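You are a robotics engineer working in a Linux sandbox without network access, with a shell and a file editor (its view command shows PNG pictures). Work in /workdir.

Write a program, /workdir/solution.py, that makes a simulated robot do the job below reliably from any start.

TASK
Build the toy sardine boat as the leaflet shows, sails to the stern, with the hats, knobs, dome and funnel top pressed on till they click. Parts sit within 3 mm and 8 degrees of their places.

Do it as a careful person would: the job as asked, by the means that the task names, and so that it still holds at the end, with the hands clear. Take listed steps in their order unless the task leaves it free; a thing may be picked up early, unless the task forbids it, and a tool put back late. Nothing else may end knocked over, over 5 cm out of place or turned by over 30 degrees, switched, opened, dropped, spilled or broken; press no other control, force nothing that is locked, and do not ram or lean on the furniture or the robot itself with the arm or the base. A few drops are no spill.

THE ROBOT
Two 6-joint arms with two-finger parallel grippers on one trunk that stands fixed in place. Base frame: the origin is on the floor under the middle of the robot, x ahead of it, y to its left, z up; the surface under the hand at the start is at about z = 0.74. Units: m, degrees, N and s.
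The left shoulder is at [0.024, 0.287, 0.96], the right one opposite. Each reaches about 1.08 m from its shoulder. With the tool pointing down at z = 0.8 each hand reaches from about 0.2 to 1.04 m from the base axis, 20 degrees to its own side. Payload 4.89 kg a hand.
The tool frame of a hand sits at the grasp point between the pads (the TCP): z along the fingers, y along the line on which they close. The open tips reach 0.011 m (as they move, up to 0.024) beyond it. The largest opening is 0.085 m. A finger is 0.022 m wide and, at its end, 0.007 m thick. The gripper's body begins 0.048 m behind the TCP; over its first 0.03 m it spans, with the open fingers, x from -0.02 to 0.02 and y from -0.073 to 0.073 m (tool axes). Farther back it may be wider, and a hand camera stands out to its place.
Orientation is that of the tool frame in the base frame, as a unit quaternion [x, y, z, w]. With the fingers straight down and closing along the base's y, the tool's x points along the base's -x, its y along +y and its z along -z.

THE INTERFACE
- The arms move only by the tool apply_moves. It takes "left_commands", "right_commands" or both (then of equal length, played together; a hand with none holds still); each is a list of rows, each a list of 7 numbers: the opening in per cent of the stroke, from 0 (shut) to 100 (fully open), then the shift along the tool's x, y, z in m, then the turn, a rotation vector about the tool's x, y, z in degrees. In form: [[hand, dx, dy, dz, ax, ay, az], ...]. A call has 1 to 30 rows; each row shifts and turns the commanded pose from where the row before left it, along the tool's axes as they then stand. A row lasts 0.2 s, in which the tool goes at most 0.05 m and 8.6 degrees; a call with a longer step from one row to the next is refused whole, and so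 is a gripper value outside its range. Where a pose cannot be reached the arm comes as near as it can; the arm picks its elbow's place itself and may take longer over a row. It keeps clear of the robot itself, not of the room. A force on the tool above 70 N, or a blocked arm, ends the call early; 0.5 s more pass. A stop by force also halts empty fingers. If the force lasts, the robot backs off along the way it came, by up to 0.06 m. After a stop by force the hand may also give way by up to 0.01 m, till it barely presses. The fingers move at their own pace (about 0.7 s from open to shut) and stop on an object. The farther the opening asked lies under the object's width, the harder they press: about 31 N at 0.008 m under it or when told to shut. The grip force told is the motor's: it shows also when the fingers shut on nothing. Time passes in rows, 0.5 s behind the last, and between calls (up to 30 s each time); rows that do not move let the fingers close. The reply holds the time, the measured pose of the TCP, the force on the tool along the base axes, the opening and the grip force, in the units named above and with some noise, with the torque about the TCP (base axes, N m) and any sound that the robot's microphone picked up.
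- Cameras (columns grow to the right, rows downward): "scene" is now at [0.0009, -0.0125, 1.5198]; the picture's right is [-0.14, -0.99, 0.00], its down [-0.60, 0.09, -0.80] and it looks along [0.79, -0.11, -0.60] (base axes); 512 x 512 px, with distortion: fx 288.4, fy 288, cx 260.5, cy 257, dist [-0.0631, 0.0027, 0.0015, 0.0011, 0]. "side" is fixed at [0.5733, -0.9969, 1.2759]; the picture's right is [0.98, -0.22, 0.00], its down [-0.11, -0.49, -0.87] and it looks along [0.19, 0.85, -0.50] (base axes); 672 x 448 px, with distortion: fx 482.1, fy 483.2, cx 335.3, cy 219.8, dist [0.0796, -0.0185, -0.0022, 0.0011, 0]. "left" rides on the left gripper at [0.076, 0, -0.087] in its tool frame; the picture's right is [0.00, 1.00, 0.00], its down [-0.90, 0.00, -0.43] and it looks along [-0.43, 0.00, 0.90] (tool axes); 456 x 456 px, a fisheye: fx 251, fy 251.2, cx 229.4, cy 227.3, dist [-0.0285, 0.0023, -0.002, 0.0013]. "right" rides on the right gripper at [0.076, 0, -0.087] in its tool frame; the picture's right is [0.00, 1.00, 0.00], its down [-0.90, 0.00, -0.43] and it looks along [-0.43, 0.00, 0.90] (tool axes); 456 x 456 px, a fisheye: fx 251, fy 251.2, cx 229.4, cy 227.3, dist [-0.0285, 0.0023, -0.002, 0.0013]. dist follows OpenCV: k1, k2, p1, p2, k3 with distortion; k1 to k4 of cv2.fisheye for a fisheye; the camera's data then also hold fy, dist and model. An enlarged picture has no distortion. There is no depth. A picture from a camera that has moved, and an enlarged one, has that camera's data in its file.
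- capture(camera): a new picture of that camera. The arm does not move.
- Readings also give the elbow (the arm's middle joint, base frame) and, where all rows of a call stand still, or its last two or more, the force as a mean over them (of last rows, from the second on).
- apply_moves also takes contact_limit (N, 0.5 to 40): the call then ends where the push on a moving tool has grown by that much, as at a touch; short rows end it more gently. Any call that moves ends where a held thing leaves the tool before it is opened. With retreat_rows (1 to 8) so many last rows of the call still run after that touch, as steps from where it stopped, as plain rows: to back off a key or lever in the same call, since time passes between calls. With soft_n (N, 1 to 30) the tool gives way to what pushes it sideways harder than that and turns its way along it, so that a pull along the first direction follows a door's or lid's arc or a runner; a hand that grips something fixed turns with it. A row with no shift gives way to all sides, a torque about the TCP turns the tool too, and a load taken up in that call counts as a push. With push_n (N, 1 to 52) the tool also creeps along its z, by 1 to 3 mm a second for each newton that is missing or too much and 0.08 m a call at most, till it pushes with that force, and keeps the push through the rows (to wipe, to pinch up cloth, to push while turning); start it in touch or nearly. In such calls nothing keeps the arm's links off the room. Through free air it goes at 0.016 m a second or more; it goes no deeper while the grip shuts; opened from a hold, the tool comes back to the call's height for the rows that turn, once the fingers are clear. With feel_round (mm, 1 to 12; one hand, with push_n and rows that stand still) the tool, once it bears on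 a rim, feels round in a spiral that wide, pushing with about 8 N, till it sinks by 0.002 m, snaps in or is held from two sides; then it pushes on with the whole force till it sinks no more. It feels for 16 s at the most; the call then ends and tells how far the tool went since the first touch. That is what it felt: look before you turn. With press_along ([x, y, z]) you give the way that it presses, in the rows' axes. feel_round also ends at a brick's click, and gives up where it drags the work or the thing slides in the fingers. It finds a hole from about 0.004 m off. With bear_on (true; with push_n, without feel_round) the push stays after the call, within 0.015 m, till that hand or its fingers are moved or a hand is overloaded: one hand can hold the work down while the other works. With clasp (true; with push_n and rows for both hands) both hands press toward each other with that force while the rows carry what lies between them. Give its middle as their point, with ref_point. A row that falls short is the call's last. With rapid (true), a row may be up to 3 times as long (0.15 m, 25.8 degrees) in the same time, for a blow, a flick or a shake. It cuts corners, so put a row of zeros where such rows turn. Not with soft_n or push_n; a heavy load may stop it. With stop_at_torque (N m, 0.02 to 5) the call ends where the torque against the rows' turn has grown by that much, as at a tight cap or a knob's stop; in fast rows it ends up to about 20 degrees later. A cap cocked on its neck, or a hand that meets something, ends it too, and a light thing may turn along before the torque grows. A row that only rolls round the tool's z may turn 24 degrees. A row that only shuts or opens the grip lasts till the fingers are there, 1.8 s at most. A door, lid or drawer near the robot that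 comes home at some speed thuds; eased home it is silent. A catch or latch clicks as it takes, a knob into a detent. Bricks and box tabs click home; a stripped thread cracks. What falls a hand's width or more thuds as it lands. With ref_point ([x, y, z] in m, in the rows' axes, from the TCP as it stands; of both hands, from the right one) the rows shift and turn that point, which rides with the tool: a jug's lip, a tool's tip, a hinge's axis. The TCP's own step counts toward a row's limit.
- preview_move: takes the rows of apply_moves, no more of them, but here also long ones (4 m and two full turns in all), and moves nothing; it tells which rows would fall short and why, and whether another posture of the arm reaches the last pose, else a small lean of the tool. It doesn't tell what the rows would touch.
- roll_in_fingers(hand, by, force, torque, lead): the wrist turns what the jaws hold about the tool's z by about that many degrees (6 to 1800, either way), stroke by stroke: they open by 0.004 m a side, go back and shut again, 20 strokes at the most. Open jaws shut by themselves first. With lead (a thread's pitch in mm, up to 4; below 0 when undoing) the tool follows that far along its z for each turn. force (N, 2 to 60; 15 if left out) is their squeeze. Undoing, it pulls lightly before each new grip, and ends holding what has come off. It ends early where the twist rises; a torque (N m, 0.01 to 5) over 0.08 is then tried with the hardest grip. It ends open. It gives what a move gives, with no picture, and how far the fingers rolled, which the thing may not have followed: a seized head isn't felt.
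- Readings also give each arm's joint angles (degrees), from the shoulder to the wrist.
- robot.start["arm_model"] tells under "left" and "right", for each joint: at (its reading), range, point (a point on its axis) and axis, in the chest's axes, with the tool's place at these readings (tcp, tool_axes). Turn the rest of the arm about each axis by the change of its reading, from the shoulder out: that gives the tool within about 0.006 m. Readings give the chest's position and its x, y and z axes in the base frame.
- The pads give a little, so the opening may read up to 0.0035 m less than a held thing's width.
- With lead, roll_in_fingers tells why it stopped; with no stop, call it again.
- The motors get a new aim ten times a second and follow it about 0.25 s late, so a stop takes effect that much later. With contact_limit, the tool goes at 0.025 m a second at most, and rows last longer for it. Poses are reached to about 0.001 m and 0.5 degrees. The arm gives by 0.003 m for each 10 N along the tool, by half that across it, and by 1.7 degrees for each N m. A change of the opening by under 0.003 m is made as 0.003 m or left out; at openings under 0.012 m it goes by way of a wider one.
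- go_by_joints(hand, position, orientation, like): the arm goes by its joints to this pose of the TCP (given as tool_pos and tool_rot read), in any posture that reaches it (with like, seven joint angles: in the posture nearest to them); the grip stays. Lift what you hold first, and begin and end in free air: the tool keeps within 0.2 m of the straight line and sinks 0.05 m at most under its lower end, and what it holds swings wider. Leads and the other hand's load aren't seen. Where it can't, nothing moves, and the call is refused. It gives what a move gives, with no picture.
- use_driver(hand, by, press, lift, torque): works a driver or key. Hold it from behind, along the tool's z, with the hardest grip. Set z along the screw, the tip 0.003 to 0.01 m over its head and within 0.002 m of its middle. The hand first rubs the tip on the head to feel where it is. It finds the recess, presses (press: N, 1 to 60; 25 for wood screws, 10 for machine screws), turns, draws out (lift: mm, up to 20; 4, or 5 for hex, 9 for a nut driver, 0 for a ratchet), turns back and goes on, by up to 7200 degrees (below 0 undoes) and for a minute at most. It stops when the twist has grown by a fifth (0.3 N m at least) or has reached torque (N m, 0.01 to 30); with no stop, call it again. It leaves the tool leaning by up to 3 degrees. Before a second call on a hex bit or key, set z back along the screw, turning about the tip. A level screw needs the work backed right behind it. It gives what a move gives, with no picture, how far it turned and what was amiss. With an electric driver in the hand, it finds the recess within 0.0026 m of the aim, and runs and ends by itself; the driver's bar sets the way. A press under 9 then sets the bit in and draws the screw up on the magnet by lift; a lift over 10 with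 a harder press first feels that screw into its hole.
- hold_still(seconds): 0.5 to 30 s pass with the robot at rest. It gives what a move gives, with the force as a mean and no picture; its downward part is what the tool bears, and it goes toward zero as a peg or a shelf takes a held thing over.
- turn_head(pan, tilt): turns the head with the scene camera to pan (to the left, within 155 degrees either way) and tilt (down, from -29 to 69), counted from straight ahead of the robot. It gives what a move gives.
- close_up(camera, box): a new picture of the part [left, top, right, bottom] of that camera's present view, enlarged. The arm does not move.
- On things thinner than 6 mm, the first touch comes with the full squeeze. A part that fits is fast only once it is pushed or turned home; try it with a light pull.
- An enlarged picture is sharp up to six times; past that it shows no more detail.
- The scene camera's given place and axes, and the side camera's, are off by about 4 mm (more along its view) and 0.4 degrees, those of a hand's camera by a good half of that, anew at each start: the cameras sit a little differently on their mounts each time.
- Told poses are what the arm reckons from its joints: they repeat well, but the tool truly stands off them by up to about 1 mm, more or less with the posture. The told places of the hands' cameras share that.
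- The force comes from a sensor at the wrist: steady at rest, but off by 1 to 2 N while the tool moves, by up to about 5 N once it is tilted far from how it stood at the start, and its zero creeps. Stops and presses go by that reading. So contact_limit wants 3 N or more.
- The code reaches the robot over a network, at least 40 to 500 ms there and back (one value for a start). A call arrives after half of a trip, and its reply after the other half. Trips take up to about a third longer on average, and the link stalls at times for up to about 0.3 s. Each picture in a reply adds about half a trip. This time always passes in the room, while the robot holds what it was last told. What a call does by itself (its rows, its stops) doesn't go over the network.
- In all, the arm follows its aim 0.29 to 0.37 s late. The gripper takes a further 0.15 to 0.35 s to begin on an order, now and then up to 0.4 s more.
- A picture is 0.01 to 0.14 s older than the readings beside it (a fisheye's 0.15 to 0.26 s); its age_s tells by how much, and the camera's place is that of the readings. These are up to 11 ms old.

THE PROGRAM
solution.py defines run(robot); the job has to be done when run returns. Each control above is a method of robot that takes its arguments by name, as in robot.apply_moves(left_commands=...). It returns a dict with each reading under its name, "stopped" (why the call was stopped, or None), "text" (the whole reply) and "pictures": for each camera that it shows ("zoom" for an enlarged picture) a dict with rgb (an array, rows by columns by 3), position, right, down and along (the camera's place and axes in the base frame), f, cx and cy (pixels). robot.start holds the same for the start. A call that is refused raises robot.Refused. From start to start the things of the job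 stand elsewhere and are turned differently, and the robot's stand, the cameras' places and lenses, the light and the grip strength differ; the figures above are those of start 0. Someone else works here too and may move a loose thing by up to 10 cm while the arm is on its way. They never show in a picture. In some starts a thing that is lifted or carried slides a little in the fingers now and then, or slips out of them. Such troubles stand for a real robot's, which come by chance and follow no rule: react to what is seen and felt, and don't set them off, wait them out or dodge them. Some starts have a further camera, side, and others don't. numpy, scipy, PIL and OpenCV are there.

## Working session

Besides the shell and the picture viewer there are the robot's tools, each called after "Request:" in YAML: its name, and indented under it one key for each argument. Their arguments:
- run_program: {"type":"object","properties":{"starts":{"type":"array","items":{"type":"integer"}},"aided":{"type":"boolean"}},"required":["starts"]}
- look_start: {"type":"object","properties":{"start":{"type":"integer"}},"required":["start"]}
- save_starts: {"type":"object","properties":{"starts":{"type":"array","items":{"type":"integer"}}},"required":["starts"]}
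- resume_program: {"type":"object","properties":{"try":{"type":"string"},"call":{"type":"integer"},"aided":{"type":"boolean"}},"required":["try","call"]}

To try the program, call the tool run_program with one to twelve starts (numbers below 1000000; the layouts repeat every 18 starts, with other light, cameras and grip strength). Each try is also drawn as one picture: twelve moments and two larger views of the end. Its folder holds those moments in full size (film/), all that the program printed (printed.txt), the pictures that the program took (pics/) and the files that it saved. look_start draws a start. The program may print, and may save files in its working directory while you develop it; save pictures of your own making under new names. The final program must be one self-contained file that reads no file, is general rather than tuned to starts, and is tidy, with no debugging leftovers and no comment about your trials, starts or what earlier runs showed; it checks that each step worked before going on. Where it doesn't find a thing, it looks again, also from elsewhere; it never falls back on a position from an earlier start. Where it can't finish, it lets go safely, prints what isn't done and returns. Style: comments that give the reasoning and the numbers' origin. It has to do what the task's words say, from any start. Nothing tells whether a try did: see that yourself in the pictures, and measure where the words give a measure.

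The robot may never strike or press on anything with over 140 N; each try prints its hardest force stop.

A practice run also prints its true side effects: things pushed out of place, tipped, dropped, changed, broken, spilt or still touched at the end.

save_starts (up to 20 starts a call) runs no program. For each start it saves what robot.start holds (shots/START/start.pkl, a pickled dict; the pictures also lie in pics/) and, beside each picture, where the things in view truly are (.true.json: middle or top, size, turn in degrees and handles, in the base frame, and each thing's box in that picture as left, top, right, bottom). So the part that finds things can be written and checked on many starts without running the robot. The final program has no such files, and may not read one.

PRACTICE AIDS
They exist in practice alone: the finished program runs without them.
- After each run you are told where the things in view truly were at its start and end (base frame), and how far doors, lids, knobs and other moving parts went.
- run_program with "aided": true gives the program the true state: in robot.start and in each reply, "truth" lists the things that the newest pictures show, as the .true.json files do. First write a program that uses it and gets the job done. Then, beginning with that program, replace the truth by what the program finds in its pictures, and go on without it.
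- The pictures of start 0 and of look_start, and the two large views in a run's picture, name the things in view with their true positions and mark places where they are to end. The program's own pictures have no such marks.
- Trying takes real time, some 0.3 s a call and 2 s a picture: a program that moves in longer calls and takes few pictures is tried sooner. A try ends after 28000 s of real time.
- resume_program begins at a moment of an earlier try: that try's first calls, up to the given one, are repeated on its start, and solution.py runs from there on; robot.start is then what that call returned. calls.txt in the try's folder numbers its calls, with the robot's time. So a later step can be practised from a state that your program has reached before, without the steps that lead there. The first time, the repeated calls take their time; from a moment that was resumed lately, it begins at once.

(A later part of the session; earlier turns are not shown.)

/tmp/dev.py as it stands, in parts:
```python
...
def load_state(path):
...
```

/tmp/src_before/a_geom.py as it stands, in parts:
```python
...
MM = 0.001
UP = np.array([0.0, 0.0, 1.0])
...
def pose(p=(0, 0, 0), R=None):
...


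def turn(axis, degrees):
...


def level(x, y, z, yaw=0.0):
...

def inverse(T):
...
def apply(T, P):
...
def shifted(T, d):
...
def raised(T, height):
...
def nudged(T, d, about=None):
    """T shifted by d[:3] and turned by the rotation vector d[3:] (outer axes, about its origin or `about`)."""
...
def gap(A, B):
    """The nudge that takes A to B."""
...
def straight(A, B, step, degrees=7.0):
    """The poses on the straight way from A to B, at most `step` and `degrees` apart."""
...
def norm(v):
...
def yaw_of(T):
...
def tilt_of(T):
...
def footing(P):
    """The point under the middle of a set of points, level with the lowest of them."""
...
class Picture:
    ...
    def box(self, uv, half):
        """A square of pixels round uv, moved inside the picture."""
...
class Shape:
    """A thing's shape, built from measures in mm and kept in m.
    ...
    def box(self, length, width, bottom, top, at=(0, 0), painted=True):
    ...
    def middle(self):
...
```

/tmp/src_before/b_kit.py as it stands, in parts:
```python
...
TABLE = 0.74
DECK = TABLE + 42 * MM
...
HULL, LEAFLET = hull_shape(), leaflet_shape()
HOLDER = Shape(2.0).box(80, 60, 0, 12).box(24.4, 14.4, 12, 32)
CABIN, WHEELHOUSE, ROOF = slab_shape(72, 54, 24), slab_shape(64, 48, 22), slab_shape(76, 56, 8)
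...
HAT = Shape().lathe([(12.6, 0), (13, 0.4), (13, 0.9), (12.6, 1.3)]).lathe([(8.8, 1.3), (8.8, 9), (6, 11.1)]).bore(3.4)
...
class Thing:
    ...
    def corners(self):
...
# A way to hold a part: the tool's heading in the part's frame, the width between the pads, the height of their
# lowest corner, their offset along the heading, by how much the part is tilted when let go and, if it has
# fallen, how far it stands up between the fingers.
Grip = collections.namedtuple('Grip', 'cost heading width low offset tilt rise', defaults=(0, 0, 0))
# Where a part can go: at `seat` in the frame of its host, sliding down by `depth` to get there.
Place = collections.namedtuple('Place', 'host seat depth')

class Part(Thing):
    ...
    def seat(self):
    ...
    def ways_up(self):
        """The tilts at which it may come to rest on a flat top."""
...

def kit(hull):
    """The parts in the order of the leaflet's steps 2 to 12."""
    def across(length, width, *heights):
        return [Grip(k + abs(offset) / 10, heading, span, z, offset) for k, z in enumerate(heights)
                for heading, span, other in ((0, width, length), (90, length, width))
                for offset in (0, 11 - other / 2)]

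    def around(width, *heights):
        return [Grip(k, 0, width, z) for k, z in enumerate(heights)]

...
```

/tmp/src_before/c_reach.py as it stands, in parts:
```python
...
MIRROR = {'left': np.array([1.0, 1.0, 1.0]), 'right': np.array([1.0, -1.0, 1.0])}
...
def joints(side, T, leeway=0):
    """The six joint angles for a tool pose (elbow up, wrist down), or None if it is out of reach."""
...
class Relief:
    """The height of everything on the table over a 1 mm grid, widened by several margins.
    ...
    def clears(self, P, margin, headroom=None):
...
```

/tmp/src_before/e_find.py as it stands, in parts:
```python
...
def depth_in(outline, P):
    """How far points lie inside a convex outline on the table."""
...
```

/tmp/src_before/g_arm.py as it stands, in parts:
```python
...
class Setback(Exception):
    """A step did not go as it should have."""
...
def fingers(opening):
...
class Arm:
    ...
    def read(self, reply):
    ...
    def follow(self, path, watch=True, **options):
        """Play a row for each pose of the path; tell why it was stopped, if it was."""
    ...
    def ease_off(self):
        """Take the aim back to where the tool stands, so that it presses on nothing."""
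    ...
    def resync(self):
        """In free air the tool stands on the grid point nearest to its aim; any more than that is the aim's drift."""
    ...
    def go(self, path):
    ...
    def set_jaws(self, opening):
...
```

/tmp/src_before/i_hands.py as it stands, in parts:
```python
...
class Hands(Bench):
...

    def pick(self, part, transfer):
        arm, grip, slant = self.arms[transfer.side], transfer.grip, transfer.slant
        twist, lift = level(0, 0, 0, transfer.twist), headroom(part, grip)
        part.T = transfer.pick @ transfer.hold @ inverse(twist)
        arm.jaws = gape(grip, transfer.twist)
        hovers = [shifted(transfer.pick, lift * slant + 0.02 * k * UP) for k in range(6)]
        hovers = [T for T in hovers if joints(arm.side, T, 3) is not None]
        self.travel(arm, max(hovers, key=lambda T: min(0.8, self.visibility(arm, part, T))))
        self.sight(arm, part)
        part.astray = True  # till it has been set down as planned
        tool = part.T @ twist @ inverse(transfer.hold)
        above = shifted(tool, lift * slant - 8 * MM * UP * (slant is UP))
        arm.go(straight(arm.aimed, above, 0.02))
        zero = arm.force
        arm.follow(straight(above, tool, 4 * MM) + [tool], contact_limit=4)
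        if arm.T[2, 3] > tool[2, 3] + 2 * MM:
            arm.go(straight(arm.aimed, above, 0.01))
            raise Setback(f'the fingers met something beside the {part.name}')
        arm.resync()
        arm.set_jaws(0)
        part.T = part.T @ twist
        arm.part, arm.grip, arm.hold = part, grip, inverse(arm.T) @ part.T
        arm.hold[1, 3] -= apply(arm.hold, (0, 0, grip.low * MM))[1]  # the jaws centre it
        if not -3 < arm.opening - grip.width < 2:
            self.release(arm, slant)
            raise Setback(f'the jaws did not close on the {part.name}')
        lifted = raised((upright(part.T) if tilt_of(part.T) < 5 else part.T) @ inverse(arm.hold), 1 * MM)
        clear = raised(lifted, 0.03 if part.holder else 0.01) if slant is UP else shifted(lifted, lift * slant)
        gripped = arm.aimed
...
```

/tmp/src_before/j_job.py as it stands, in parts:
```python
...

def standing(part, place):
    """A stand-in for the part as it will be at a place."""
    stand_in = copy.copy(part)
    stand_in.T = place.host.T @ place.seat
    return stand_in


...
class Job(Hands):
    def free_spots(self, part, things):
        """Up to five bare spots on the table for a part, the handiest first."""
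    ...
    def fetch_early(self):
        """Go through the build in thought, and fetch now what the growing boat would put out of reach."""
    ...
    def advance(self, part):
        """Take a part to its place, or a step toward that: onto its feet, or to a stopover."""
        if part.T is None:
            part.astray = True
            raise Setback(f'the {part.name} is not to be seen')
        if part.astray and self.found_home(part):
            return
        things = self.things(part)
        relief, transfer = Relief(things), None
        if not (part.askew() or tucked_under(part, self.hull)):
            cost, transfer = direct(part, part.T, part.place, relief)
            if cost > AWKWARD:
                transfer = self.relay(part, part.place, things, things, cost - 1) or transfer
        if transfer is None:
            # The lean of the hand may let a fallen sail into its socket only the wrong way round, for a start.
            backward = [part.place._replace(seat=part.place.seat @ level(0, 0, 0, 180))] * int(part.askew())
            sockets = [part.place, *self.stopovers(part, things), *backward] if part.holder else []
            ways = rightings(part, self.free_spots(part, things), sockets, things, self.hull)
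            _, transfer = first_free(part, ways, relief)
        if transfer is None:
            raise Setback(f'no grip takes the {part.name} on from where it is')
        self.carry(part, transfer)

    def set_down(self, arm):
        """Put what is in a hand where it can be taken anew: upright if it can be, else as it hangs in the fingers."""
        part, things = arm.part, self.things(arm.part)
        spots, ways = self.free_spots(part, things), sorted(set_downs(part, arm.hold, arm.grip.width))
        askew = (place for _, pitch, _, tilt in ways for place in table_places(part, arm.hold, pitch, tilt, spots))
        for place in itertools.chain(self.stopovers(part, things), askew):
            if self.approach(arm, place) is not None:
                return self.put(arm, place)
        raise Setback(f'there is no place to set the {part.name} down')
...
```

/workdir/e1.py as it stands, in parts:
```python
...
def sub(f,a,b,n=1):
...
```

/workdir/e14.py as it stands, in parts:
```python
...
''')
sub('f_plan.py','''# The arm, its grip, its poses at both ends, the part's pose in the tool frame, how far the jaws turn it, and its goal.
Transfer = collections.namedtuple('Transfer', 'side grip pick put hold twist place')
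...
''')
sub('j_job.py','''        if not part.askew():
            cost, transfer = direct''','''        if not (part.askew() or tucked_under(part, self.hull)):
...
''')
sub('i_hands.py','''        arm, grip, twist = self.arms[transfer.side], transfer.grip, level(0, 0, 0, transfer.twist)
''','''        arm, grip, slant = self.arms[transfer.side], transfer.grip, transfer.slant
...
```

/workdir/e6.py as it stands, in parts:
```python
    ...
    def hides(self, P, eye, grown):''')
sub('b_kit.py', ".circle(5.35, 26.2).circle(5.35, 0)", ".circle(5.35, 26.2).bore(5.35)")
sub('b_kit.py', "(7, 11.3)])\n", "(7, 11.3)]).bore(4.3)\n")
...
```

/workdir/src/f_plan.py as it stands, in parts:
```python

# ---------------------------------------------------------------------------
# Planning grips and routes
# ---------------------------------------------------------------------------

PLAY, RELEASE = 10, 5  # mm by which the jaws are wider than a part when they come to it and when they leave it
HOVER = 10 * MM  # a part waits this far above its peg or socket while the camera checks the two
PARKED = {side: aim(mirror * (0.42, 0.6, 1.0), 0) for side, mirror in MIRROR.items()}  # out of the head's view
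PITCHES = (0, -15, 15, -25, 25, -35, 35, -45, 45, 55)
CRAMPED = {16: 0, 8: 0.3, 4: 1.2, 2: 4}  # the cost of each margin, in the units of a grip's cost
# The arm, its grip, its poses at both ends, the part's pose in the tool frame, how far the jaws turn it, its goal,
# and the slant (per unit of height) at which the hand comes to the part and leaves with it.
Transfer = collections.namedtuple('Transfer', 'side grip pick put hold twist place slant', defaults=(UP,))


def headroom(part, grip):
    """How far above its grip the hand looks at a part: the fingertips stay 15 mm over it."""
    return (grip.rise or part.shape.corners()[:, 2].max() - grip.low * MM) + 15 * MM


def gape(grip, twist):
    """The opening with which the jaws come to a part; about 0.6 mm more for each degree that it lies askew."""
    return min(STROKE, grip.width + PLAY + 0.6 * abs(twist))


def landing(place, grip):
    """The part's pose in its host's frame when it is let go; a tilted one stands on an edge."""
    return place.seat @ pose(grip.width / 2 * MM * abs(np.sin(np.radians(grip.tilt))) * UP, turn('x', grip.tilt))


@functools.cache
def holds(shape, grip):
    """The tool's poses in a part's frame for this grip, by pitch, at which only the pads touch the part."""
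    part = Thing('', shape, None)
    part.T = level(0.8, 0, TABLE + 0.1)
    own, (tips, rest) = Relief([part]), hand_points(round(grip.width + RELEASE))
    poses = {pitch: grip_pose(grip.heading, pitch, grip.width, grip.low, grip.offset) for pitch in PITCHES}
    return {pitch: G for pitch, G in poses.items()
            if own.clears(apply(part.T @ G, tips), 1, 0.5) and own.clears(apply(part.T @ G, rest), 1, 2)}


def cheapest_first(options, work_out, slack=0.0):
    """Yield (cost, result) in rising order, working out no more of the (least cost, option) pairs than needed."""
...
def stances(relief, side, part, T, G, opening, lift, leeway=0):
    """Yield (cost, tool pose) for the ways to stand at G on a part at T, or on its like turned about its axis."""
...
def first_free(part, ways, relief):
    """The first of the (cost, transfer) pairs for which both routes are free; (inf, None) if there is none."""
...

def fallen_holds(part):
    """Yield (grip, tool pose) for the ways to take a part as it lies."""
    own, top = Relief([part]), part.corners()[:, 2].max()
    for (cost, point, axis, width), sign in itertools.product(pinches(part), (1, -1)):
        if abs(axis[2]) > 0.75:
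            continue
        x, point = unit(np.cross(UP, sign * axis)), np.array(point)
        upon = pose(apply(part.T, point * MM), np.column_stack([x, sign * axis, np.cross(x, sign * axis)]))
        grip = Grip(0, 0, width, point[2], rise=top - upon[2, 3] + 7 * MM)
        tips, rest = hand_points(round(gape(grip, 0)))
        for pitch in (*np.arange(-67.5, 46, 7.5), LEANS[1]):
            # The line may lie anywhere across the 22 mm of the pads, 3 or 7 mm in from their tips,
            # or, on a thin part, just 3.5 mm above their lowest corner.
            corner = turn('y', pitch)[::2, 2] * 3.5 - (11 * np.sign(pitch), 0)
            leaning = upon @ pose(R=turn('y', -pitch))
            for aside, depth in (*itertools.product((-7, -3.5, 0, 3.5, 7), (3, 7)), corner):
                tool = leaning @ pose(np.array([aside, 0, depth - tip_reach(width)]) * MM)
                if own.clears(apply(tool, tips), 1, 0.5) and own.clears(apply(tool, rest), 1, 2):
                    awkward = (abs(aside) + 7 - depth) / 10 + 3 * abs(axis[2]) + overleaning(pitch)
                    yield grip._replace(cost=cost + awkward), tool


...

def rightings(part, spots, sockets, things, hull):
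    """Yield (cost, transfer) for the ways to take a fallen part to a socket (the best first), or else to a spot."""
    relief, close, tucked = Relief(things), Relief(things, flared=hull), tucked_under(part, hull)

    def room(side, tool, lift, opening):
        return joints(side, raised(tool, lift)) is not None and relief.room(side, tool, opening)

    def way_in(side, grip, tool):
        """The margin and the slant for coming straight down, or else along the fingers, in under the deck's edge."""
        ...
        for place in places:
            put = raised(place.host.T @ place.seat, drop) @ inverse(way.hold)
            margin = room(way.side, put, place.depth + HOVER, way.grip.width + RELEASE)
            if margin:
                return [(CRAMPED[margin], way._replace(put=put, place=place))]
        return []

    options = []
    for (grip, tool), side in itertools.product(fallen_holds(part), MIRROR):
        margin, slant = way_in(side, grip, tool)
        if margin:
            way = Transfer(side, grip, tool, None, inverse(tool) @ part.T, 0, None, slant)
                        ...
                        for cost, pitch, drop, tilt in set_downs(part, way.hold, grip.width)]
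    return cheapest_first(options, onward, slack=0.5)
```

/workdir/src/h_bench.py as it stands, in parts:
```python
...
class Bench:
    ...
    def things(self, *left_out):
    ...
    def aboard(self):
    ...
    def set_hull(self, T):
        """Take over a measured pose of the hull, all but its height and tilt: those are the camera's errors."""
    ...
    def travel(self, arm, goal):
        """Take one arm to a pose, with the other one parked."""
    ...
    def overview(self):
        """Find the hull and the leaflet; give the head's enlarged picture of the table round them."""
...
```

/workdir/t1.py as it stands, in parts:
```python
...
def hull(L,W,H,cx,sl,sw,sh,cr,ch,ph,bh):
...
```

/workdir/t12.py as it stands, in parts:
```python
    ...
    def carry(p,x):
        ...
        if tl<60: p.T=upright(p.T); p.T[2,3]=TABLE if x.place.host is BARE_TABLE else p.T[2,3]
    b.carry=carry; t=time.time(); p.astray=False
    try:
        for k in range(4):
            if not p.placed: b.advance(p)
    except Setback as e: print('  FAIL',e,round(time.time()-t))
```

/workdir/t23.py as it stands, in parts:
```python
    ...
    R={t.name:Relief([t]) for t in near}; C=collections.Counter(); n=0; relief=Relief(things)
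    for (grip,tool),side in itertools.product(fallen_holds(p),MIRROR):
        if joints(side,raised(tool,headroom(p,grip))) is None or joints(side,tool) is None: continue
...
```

View /workdir/v/a.png

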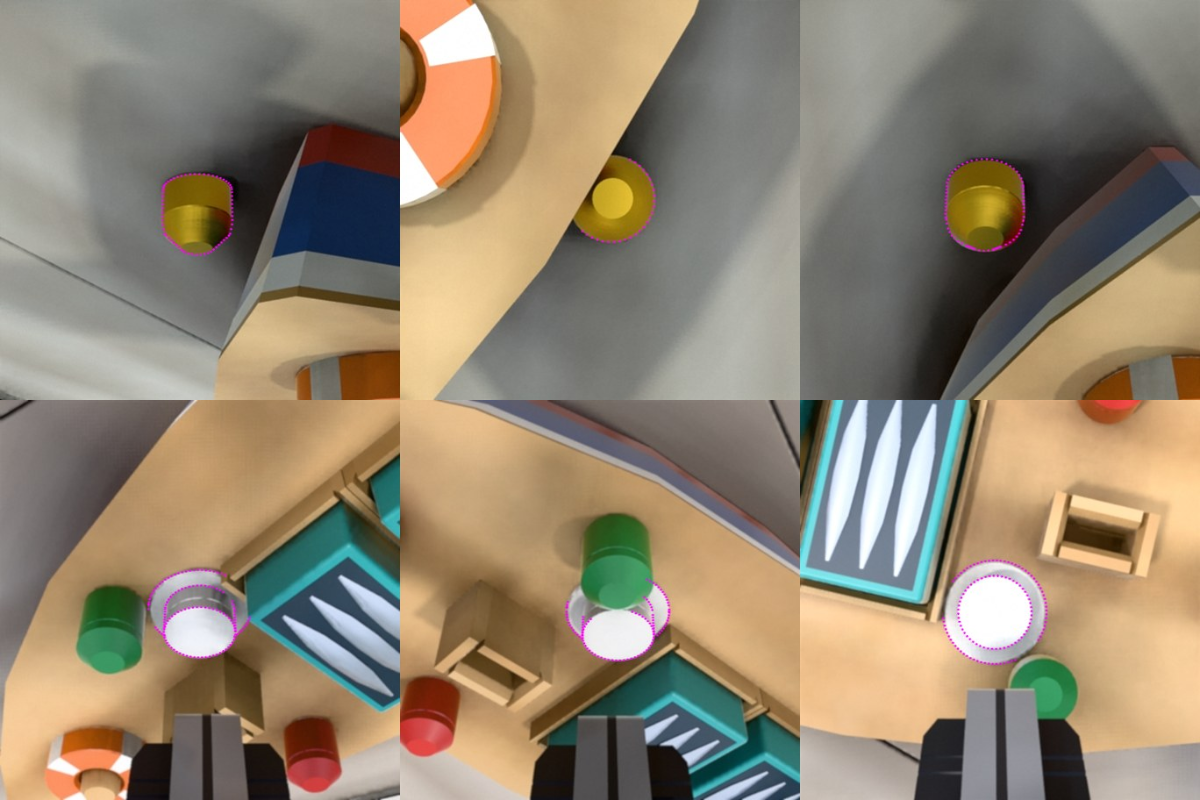

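```bash
cd /workdir; cat > mc.py <<'E'
"""random fallen parts on or beside the boat"""
from dev import *
import glob
def scene(seed,where):
    rng=np.random.default_rng(seed)
    R=f'runs/035_start{233+seed%12}'; S=sorted(glob.glob(R+'/state*.pkl'),key=lambda f:int(f.split('state')[-1][:-4]))
    b=load_state(S[0]); k=int(rng.integers(0,19)); p=b.parts[k]
    for q in b.parts[:k]: q.T,q.placed=q.seat(),True
    others=b.things(p); relief=Relief(others); flared=Relief(others,flared=b.hull)
    ups=p.ways_up()[:2] if p.shape is not HAT else [np.eye(3),turn('x',180)]
    if p.holder: ups=[turn('x',90),turn('x',-90)]
    if p.period==180: ups=[np.eye(3)]*3+p.ways_up()[1:]
    for _ in range(3000):
        tip=ups[rng.integers(len(ups))]; P=p.shape.corners()@tip.T
        xy=rng.uniform((-.26,-.12),(.26,.12)); z=DECK if where=='deck' else TABLE
        T=level(*apply(b.hull.T,np.r_[xy,0])[:2],z,rng.uniform(0,360))@pose(-footing(P),tip)
        Q=np.vstack([apply(T,p.shape.edges[:,:3]),apply(T,[p.shape.middle()])]); d=depth_in(HULL.solids[0][0][:,:2],xy)
        if where=='deck' and d>0.003 and relief.clears(Q,1,-0.5): break
        if where=='table' and d>-0.05 and flared.clears(Q+0.6*MM*UP,1,0) and depth_in(b.top,Q).min()>0: break
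    else: return None
    p.T=T; return b,p,xy
if __name__=='__main__':
  for seed in range(int(sys.argv[2]),int(sys.argv[3])):
    s=scene(seed,sys.argv[1])
    if not s: continue
    b,p,xy=s; t=time.time(); out=[]
    b.carry=lambda p,x: out.append(f'{x.side} play{gape(x.grip,0)-x.grip.width:.0f}')
    if hasattr(b,'drag'): b.drag=lambda *a: out.append('drag')
    try: b.advance(p)
    except Setback as e: out.append('FAIL '+str(e)[:20])
    print(sys.argv[1],seed,p.name,np.round(xy*1e3),f'x={apply(p.T,p.shape.middle())[0]:.2f} tilt {tilt_of(p.T):.0f}',*out,f'{time.time()-t:.0f}s',flush=True)
E
(OMP_NUM_THREADS=1 timeout 560 python3 mc.py deck 0 70 > o1.txt 2>&1 &); OMP_NUM_THREADS=1 timeout 560 python3 mc.py table 0 70 > o2.txt 2>&1; sleep 2; for f in o1.txt o2.txt; do wc -l $f; grep FAIL $f; done
```

```text
37 o1.txt
deck 7 blue knob [-160.   46.] x=0.94 tilt 90 FAIL no grip takes the bl 5s
deck 8 white hat [-40. -59.] x=1.01 tilt 0 FAIL no grip takes the wh 11s
deck 25 green lamp [-46. -41.] x=0.90 tilt 0 FAIL no grip takes the gr 14s
deck 33 main sail [-170.   53.] x=1.00 tilt 90 FAIL no grip takes the ma 1s
70 o2.txt
table 0 main sail [-120. -110.] x=1.00 tilt 90 FAIL no grip takes the ma 0s
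table 2 mizzen sail [119. -75.] x=0.89 tilt 90 FAIL no grip takes the mi 0s
table 3 mizzen sail [-207.   84.] x=0.82 tilt 90 FAIL no grip takes the mi 1s
table 4 white hat [-64.  72.] x=0.96 tilt 0 FAIL no grip takes the wh 2s
table 8 white hat [-204.   -5.] x=0.96 tilt 180 FAIL no grip takes the wh 4s
table 14 roof [-180.   89.] x=0.99 tilt 90 FAIL no grip takes the ro 1s
table 15 blue knob [164. -37.] x=0.94 tilt 90 FAIL no grip takes the bl 1s
table 26 main sail [-101.  101.] x=1.05 tilt 90 FAIL no grip takes the ma 0s
table 33 main sail [159.  79.] x=0.98 tilt 90 FAIL no grip takes the ma 0s
table 35 wheelhouse [-22. 104.] x=1.05 tilt 0 FAIL no grip takes the wh 3s
table 39 gold knob [ 20. -87.] x=0.99 tilt 90 FAIL no grip takes the go 1s
table 40 red lamp [101. 106.] x=1.00 tilt 90 FAIL no grip takes the re 1s
table 43 green lamp [-143.   60.] x=0.96 tilt 0 FAIL no grip takes the gr 3s
table 45 blue knob [15. 63.] x=0.96 tilt 90 FAIL no grip takes the bl 1s
table 51 fore sardine block [-140. -107.] x=1.02 tilt 180 FAIL no grip takes the fo 3s
table 62 lifebuoy [129.  67.] x=1.01 tilt 90 FAIL no grip takes the li 2s
```

```bash
cd /workdir; cp -r src src_old27; python3 - <<'E'
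from e1 import sub
sub('b_kit.py','''# lowest corner, their offset along the heading, by how much the part is tilted when let go and, if it has
# fallen, how far it stands up between the fingers.
Grip = collections.namedtuple('Grip', 'cost heading width low offset tilt rise', defaults=(0, 0, 0))
''','''# lowest corner, their offset along the heading, by how much the part is tilted when let go and, if it has
# fallen, how far it stands up between the fingers; and by how much the jaws are wider as they come to it.
PLAY, SNUG = 10, 3.5  # a close look places a part to about 0.7 mm
Grip = collections.namedtuple('Grip', 'cost heading width low offset tilt rise play', defaults=(0, 0, 0, PLAY))
''')
sub('f_plan.py','''PLAY, RELEASE = 10, 5  # mm by which the jaws are wider than a part when they come to it and when they leave it''','''RELEASE = 5  # mm by which the jaws are wider than a part when they leave it''')
sub('f_plan.py','grip.width + PLAY + 0.6','grip.width + grip.play + 0.6')
sub('f_plan.py','def fallen_holds(part):','def fallen_holds(part, play):')
sub('f_plan.py','rise=top - upon[2, 3] + 7 * MM)','rise=top - upon[2, 3] + 7 * MM, play=play)')
sub('f_plan.py','def rightings(part, spots, sockets, things, hull):','def rightings(part, spots, sockets, things, hull, play):')
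sub('f_plan.py','itertools.product(fallen_holds(part), MIRROR)','itertools.product(fallen_holds(part, play), MIRROR)')
sub('j_job.py','''            ways = rightings(part, self.free_spots(part, things), sockets, things, self.hull)
            _, transfer = first_free(part, ways, relief)
''','''            for play in (PLAY, SNUG):
                ways = rightings(part, self.free_spots(part, things), sockets, things, self.hull, play)
                transfer = transfer or first_free(part, ways, relief)[1]
''')
E
sed -i 's/^def rightings(part, spots, sockets, things, hull, play):/&/; ' src/f_plan.py
python3 - <<'E'
from e1 import sub
sub('f_plan.py','    return cheapest_first(options, onward, slack=0.5)','    yield from cheapest_first(options, onward, slack=0.5)')
E
sed -i 's/fallen_holds(p)/fallen_holds(p,SNUG)/' t23.py
sed -i 's/for seed in range(int(sys.argv\[2\]),int(sys.argv\[3\])):/for seed in (range(*map(int,sys.argv[2].split("-"))) if "-" in sys.argv[2] else map(int,sys.argv[2:])):/' mc.py
(export OMP_NUM_THREADS=1; python3 mc.py deck 7 8 25 > o1.txt 2>&1; python3 mc.py table 4 8 14 15 35 39 40 43 45 51 62 >> o1.txt 2>&1) & OMP_NUM_THREADS=1 timeout 560 python3 t12.py 035_start243:68 035_start240:164 028_start229:175 028_start228:52 028_start227:139 2>/dev/null; wait; cat o1.txt
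```

```text
== 035_start243:68 white hat [ 0.91 -0.01  0.79] 0
  FAIL no grip takes the white hat on from where it is 22
== 035_start240:164 gold knob [ 0.92 -0.09  0.75] 0
  FAIL no grip takes the gold knob on from where it is 3
== 028_start229:175 gold knob [ 0.86 -0.11  0.75] 88
  FAIL no grip takes the gold knob on from where it is 2
== 028_start228:52 funnel top [0.98 0.18 0.75] 86
  FAIL no grip takes the funnel top on from where it is 2
== 028_start227:139 fore sardine block [0.97 0.14 0.8 ] 26
  left c1.6 w30 z15 [15>41 t0 dz0] [0. 0.] table [0.76 0.08 0.74] 6
  left c0.0 w30 z10 [15>15 t0 dz0 ok] [0. 0.] hull [0.99 0.17 0.78] 7
deck 7 blue knob [-160.   46.] x=0.94 tilt 90 FAIL no grip takes the bl 6s
deck 8 white hat [-40. -59.] x=1.01 tilt 0 FAIL no grip takes the wh 15s
deck 25 green lamp [-46. -41.] x=0.90 tilt 0 FAIL no grip takes the gr 30s
table 4 white hat [-64.  72.] x=0.96 tilt 0 FAIL no grip takes the wh 4s
table 8 white hat [-204.   -5.] x=0.96 tilt 180 FAIL no grip takes the wh 6s
table 14 roof [-180.   89.] x=0.99 tilt 90 FAIL no grip takes the ro 1s
table 15 blue knob [164. -37.] x=0.94 tilt 90 FAIL no grip takes the bl 2s
table 35 wheelhouse [-22. 104.] x=1.05 tilt 0 FAIL no grip takes the wh 5s
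table 39 gold knob [ 20. -87.] x=0.99 tilt 90 FAIL no grip takes the go 2s
table 40 red lamp [101. 106.] x=1.00 tilt 90 FAIL no grip takes the re 2s
table 43 green lamp [-143.   60.] x=0.96 tilt 0 FAIL no grip takes the gr 6s
table 45 blue knob [15. 63.] x=0.96 tilt 90 FAIL no grip takes the bl 2s
table 51 fore sardine block [-140. -107.] x=1.02 tilt 180 FAIL no grip takes the fo 5s
table 62 lifebuoy [129.  67.] x=1.01 tilt 90 FAIL no grip takes the li 4s
```

```bash
cd /workdir; python3 - <<'E'
from e1 import sub
sub('f_plan.py','''def fallen_holds(part, play):
    """Yield (grip, tool pose) for the ways to take a part as it lies."""
    own, top = Relief([part]), part.corners()[:, 2].max()
''','''def fallen_holds(part, play, neighbours=()):
    """Yield (grip, tool pose) for the ways to take a part as it lies."""
    own, top = Relief([part, *neighbours]), part.corners()[:, 2].max()
''')
open('src/f_plan.py','a').write('''

# ---------------------------------------------------------------------------
# Planning to slide the boat, when it keeps the hands from a fallen part
# ---------------------------------------------------------------------------

Tow = collections.namedtuple('Tow', 'side handle grip tool shift')


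def stand_in(thing, T):
    """A copy of the thing at another pose, to plan with."""
    double = copy.copy(thing)
    double.T = T
    return double


def on_deck(part):
    return part.corners()[:, 2].min() > DECK - 5 * MM


def towed(hull, handle, shift):
    """The changes of the hull's pose, stage by stage, as a part on it draws it along. It swings behind a round one."""
    changes, step = [np.eye(4)], shift / 20
    for _ in range(20):
        point = apply(changes[-1], handle.T[:3, 3])
        lever = (point - apply(changes[-1], hull.T[:3, 3])) * (1, 1, 0)
        swing = np.cross(lever, step) / (lever @ lever + 0.1 ** 2)  # its weight bears some 0.1 m from its middle
        changes.append(nudged(changes[-1], np.r_[step, swing * (not handle.period)], point))
    return changes


def tows(part, hull, aboard, ashore, top):
    """Yield (cost, tow) for the ways to slide the boat, clear of the things ashore, so that a hand gets at the part."""
    boat, shore, outline = [hull, *aboard], Relief(ashore), apply(hull.T, HULL.solids[0][0])
    rim = apply(hull.T, HULL.edges[HULL.edges[:, 2] == 0, :3]) + (TABLE - DECK) * UP
    surface = np.vstack([rim, *(thing.corners() for thing in aboard)])
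    holds_on_part = list(fallen_holds(part, SNUG, boat if on_deck(part) else ashore))
    holds_on_part = holds_on_part[::len(holds_on_part) // 500 + 1]

    def overlap(change):
        """How far the deck's outline takes in the part; 0 once it is 4 mm clear."""
        return max(0, depth_in(apply(change, outline)[:, :2], part.corners()).max() + 4 * MM)

    @functools.cache
    def handholds(handle):
        relief = Relief([thing for thing in (part, *boat, *ashore) if thing is not handle])
        return [(side, grip, tool) for grip in handle.grips if not grip.tilt
                for G, side in itertools.product(holds(handle.shape, grip).values(), MIRROR)
                for _, tool in itertools.islice(stances(relief, side, handle, handle.T, G, gape(grip, 0),
                                                        headroom(handle, grip)), 2)
                if relief.room(side, tool, grip.width + RELEASE)]

    def work_out(option):
        handle, shift, changes = option
        change, ride = changes[-1], changes[-1] if on_deck(part) else np.eye(4)
        if not (all(shore.clears(apply(stage, surface), 4, -1) for stage in changes[2:])
                and (on_deck(part) or max(map(overlap, changes)) < overlap(changes[0]) + 1 * MM and not overlap(change))
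                and depth_in(top, apply(change, rim)).min() > 0 and handholds(handle)):
            return []
        things = ashore + [stand_in(thing, change @ thing.T) for thing in boat if thing is not handle]
        relief = Relief(things + [stand_in(part, ride @ part.T)])
        ways = (Tow(side, handle, grip, tool, shift) for side, grip, tool in handholds(handle)
                if joints(side, shifted(tool, shift + headroom(handle, grip) * UP)) is not None
                and relief.room(side, shifted(tool, shift), gape(grip, 0)))
        way, relief = next(ways, None), Relief(things + [stand_in(handle, change @ handle.T)])
        margin = way and max((relief.room(side, ride @ tool, gape(grip, 0))
                              for (grip, tool), side in itertools.product(holds_on_part, MIRROR)
                              if joints(side, raised(ride @ tool, headroom(part, grip))) is not None), default=0)
        return [(CRAMPED[margin], way)] if margin else []

    # Never away from the robot, nor turned by much: the places on the boat have to stay within reach.
    handles = [thing for thing in aboard if not (thing.holder or thing.clicks)] + mast_sockets(hull)
    shifts = [turn('z', angle) @ (length, 0, 0) for length in (0.025, 0.045, 0.08, 0.12) for angle in range(90, 271, 30)]
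    options = [(handle, shift, towed(hull, handle, shift)) for handle in handles for shift in shifts]
    return cheapest_first([(norm(shift) / 0.03 + abs(yaw_of(changes[-1])) / 10, (handle, shift, changes))
                           for handle, shift, changes in options if abs(yaw_of(changes[-1])) < 20], work_out, slack=1)
''')
sub('b_kit.py','''def kit(hull):''','''def mast_sockets(hull):
    """The hull's two mast sockets, as handles for the boat."""
    sockets = [Part('mast socket', SOCKET, 'wood', hull, (x, 0, 0), 0, across(24.4, 14.4, 9), 180) for x in (-178, 100)]
    for socket in sockets:
        socket.T = socket.seat()
    return sockets


def kit(hull):''')
sub('b_kit.py','''    def across(length, width, *heights):
        return [Grip(k + abs(offset) / 10, heading, span, z, offset) for k, z in enumerate(heights)
                for heading, span, other in ((0, width, length), (90, length, width))
                for offset in (0, 11 - other / 2)]

''','')
sub('b_kit.py','''def mast_sockets(hull):''','''def across(length, width, *heights):
    """The grips on a box: either way round, in its middle or at its near end."""
    return [Grip(k + abs(offset) / 10, heading, span, z, offset) for k, z in enumerate(heights)
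            for heading, span, other in ((0, width, length), (90, length, width)) for offset in (0, 11 - other / 2)]


def mast_sockets(hull):''')
sub('b_kit.py','''HOLDER = Shape(2.0)''','''SOCKET = Shape(2.0).box(24.4, 14.4, 0, 20)
HOLDER = Shape(2.0)''')
sub('j_job.py','''def standing(part, place):
    """A stand-in for the part as it will be at a place."""
    stand_in = copy.copy(part)
    stand_in.T = place.host.T @ place.seat
    return stand_in
''','''def standing(part, place):
    """A stand-in for the part as it will be at a place."""
    return stand_in(part, place.host.T @ place.seat)
''')
sub('j_job.py','''        if transfer is None:
            raise Setback(f'no grip takes the {part.name} on from where it is')
        self.carry(part, transfer)
''','''        if transfer is None:
            self.make_way(part)
        else:
            self.carry(part, transfer)

    def make_way(self, part):
        """Slide the boat so that a hand can get at a part that has fallen on it or beside it."""
        ashore = self.things(part, self.hull, *self.aboard())
        _, way = next(tows(part, self.hull, self.aboard(), ashore, self.top), (None, None))
        if way is None:
            raise Setback(f'no grip takes the {part.name} on from where it is')
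        before, part.astray = self.hull.T, True
        self.tow(way)
        self.overview()
        if on_deck(part):
            part.T = self.hull.T @ inverse(before) @ part.T
        self.fetch_early()
''')
sub('i_hands.py','''        above = shifted(tool, lift * slant - 8 * MM * UP * (slant is UP))
        arm.go(straight(arm.aimed, above, 0.02))
        zero = arm.force
        arm.follow(straight(above, tool, 4 * MM) + [tool], contact_limit=4)
        if arm.T[2, 3] > tool[2, 3] + 2 * MM:
            arm.go(straight(arm.aimed, above, 0.01))
            raise Setback(f'the fingers met something beside the {part.name}')
        arm.resync()
        arm.set_jaws(0)
''','''        zero = self.close_on(arm, part, shifted(tool, lift * slant - 8 * MM * UP * (slant is UP)), tool)
''')
sub('i_hands.py','''    def pick(self, part, transfer):''','''    def close_on(self, arm, part, above, tool):
        """Feel the way from `above` to a grip's pose and shut the jaws; give the force reading in free air."""
        arm.go(straight(arm.aimed, above, 0.02))
        zero = arm.force
        arm.follow(straight(above, tool, 4 * MM) + [tool], contact_limit=4)
        if arm.T[2, 3] > tool[2, 3] + 2 * MM:
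            arm.go(straight(arm.aimed, above, 0.01))
            raise Setback(f'the fingers met something beside the {part.name}')
        arm.resync()
        arm.set_jaws(0)
        return zero

    def tow(self, way):
        """Hold the boat by a part on it and draw it over the table, gently: it slides at about 3 N."""
        arm, lift = self.arms[way.side], headroom(way.handle, way.grip)
        arm.jaws = gape(way.grip, 0)
        self.travel(arm, raised(way.tool, lift))
        self.close_on(arm, way.handle, arm.aimed, way.tool)
        start, goal = arm.T, shifted(arm.aimed, way.shift)
        try:
            arm.follow(straight(arm.aimed, goal, 4 * MM) + [goal] * 2, contact_limit=10)
        finally:
            self.set_hull(towed(self.hull, way.handle, gap(start, arm.T)[:3])[-1] @ self.hull.T)
            arm.ease_off()
            arm.set_jaws(gape(way.grip, 0))
        arm.go(straight(arm.aimed, raised(arm.aimed, lift), 0.01))

    def pick(self, part, transfer):''')
E
python3 - <<'E'
import re
s=open('/workdir/mc.py').read()
s=s.replace('''    if hasattr(b,'drag'): b.drag=lambda *a: out.append('drag')
    try: b.advance(p)
''','''    fake(b,out)
    try:
        b.advance(p)
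        if out[-1].startswith('tow'): p.astray=False; b.advance(p)
''').replace("if __name__",'''def fake(b,out):
    def tow(w):
        c=towed(b.hull,w.handle,w.shift)[-1]; b.set_hull(c@b.hull.T); out.append(f'tow[{w.handle.name} {w.side[0]} {w.shift[0]*1e3:.0f},{w.shift[1]*1e3:.0f} {yaw_of(c):.0f}]')
    b.tow=tow; b.overview=b.fetch_early=lambda:None
if __name__''')
open('/workdir/mc.py','w').write(s)
s=open('/workdir/t12.py').read()
s=s.replace('from dev import *','from mc import *').replace("b.carry=carry;","out=[]; fake(b,out); b.carry=carry;").replace("if not p.placed: b.advance(p)","if not p.placed: b.advance(p); p.astray=False; out and print('  ',out.pop(),round(time.time()-t))")
open('/workdir/t12.py','w').write(s)
E
(export OMP_NUM_THREADS=1; timeout 280 python3 mc.py deck 7 8 25 33 > o1.txt 2>&1; timeout 280 python3 mc.py table 0 2 3 26 33 4 8 14 15 35 39 40 43 45 51 62 >> o1.txt 2>&1) & OMP_NUM_THREADS=1 timeout 560 python3 -W ignore t12.py 035_start243:68 035_start240:164 028_start229:175 028_start228:52 028_start229:107; wait; cat o1.txt
```

```text
== 035_start243:68 white hat [ 0.91 -0.01  0.79] 0
   tow[roof l -40,69 0] 27
  left c2.9 w18 z6 [-8>-8 t0 dz0] [0. 0.] table [0.68 0.08 0.74] 55
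  left c0.0 w18 z2 [0>0 t0 dz0 ok] [0. 0.] skipper [0.8  0.26 0.82] 55
== 035_start240:164 gold knob [ 0.92 -0.09  0.75] 0
   tow[roof l -22,12 0] 4
  right c0.0 w15 z2 [25>25 t0 dz0 ok] [0. 0.] main sail [ 0.87 -0.01  0.96] 7
== 028_start229:175 gold knob [ 0.86 -0.11  0.75] 88
  FAIL no grip takes the gold knob on from where it is 2
== 028_start228:52 funnel top [0.98 0.18 0.75] 86
   tow[roof l -13,-22 0] 3
  left c1.2 w25 z5 [-17>43 t35 dz0] [0. 0.] table [0.72 0.02 0.75] 5
  left c0.0 w25 z2 [25>25 t0 dz0 ok] [0. 0.] hull [0.97 0.04 0.86] 6
== 028_start229:107 mizzen sail [0.97 0.32 0.75] 91
  FAIL no grip takes the mizzen sail on from where it is 1
deck 7 blue knob [-160.   46.] x=0.89 tilt 90 tow[funnel l -39,22 10] left play10 16s
deck 8 white hat [-40. -59.] x=0.97 tilt 0 tow[roof l -39,22 0] left play10 36s
deck 25 green lamp [-46. -41.] x=0.89 tilt 0 tow[roof r -13,-22 0] right play10 46s
deck 33 main sail [-170.   53.] x=0.96 tilt 90 tow[funnel l -22,12 6] tow[roof l -13,-22 0] 26s
table 0 main sail [-120. -110.] x=1.00 tilt 90 FAIL no grip takes the ma 9s
table 2 mizzen sail [119. -75.] x=0.89 tilt 90 tow[roof l 0,45 0] right play10 5s
table 3 mizzen sail [-207.   84.] x=0.82 tilt 90 tow[green lamp l 0,25 2] left play10 4s
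table 26 main sail [-101.  101.] x=1.05 tilt 90 tow[roof r -45,0 0] right play10 5s
table 33 main sail [159.  79.] x=0.98 tilt 90 tow[roof l 0,25 0] right play4 9s
table 4 white hat [-64.  72.] x=0.96 tilt 0 tow[roof l -23,-39 0] left play10 18s
table 8 white hat [-204.   -5.] x=0.96 tilt 180 tow[roof l 0,25 0] right play10 16s
table 14 roof [-180.   89.] x=0.99 tilt 90 tow[cabin r -69,40 0] right play10 8s
table 15 blue knob [164. -37.] x=0.94 tilt 90 tow[roof l -13,-22 0] left play10 5s
table 35 wheelhouse [-22. 104.] x=1.05 tilt 0 FAIL no grip takes the wh 9s
table 39 gold knob [ 20. -87.] x=0.99 tilt 90 tow[roof l -45,0 0] left play10 10s
table 40 red lamp [101. 106.] x=1.00 tilt 90 FAIL no grip takes the re 12s
table 43 green lamp [-143.   60.] x=0.96 tilt 0 tow[funnel l -22,12 6] left play10 9s
table 45 blue knob [15. 63.] x=0.96 tilt 90 tow[roof l -80,0 0] left play10 10s
table 51 fore sardine block [-140. -107.] x=1.02 tilt 180 tow[roof l -22,12 0] left play10 11s
table 62 lifebuoy [129.  67.] x=1.01 tilt 90 tow[cabin l -69,40 0] right play10 16s
```

```bash
cd /workdir && ls && wc -l src/*.py && awk 'length>120 {print FILENAME": "FNR}' src/[a-y]_*.py; cat mk.sh; cat mkres.py
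```

```text
ba.py
cases.txt
dev.py
dims.py
e1.py
e10.py
e11.py
e12.py
e13.py
e14.py
e2.py
e3.py
e4.py
e5.py
e6.py
e7.py
e8.py
e9.py
feas.py
feas2.py
final_029.py
fitdev.py
gba.py
hb.py
hb2.py
hfit.py
hullG.json
hullfit.py
hullviews.pkl
kin0.py
lib0.py
lib1.py
lib2.py
mc.py
mk.sh
mkres.py
mont.py
o1.txt
o2.txt
ov.py
padfit.py
pics
prof.py
prof_load.py
rect.py
runs
shots
solution.py
src
src_old17
src_old19
src_old23
src_old24
src_old25
src_old26
src_old27
start0
stats1.py
stats2.py
stats3.py
stats4.py
stats5.py
sub.txt
summ.py
summ.txt
survey_lib.py
t1.py
t10.py
t11.py
t12.py
t13.py
t14.py
t15.py
t16.py
t17.py
t18.py
t19.py
t2.py
t20.py
t21.py
t22.py
t23.py
t24.py
t25.py
t26.py
t27.py
t28.py
t29.py
t3.py
t4.py
t5.py
t6.py
t7.py
t8.py
t9.py
v
x1.py
x2.py
x3.py
x4.py
x5.py
xp0.py
xp1.py
xs.py
   297 src/a_geom.py
   193 src/b_kit.py
   172 src/c_reach.py
   234 src/d_fit.py
   174 src/e_find.py
   359 src/f_plan.py
   160 src/g_arm.py
   244 src/h_bench.py
   361 src/i_hands.py
   191 src/j_job.py
   156 src/z_debug.py
  2541 total
src/f_plan.py: 356
#!/bin/bash
# mk.sh [final | state.pkl [extra.py]]
cd /workdir
if [ "$1" = final ]; then cat src/[a-y]_*.py > solution.py; else cat src/[a-z]_*.py > solution.py
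 for f in "$@"; do case $f in *.pkl) echo "STATE = '$(base64 -w0 $f)'" >> solution.py;; *.py) cat $f >> solution.py;; esac; done
fi
python3 -c "import ast;ast.parse(open('solution.py').read())" && wc -l solution.py
# mkres.py run:call:astray1,astray2[:skip,...] ... -> xs.py
import sys,base64,glob
out=''
for a in sys.argv[1:]:
    run,call,astray,*skip=a.split(':'); R=glob.glob(f'runs/{run}*')[0]
    clock=float(open(R+'/calls.txt').read().split('\n')[int(call)-1].split()[1])
    out+=f"STATES[{clock}] = ({base64.b64encode(open(R+f'/state{call}.pkl','rb').read()).decode()!r}, {astray.split(',')}, {skip[0].split(',') if skip else []})\n"; print(a,clock)
open('xs.py','w').write(out)
```

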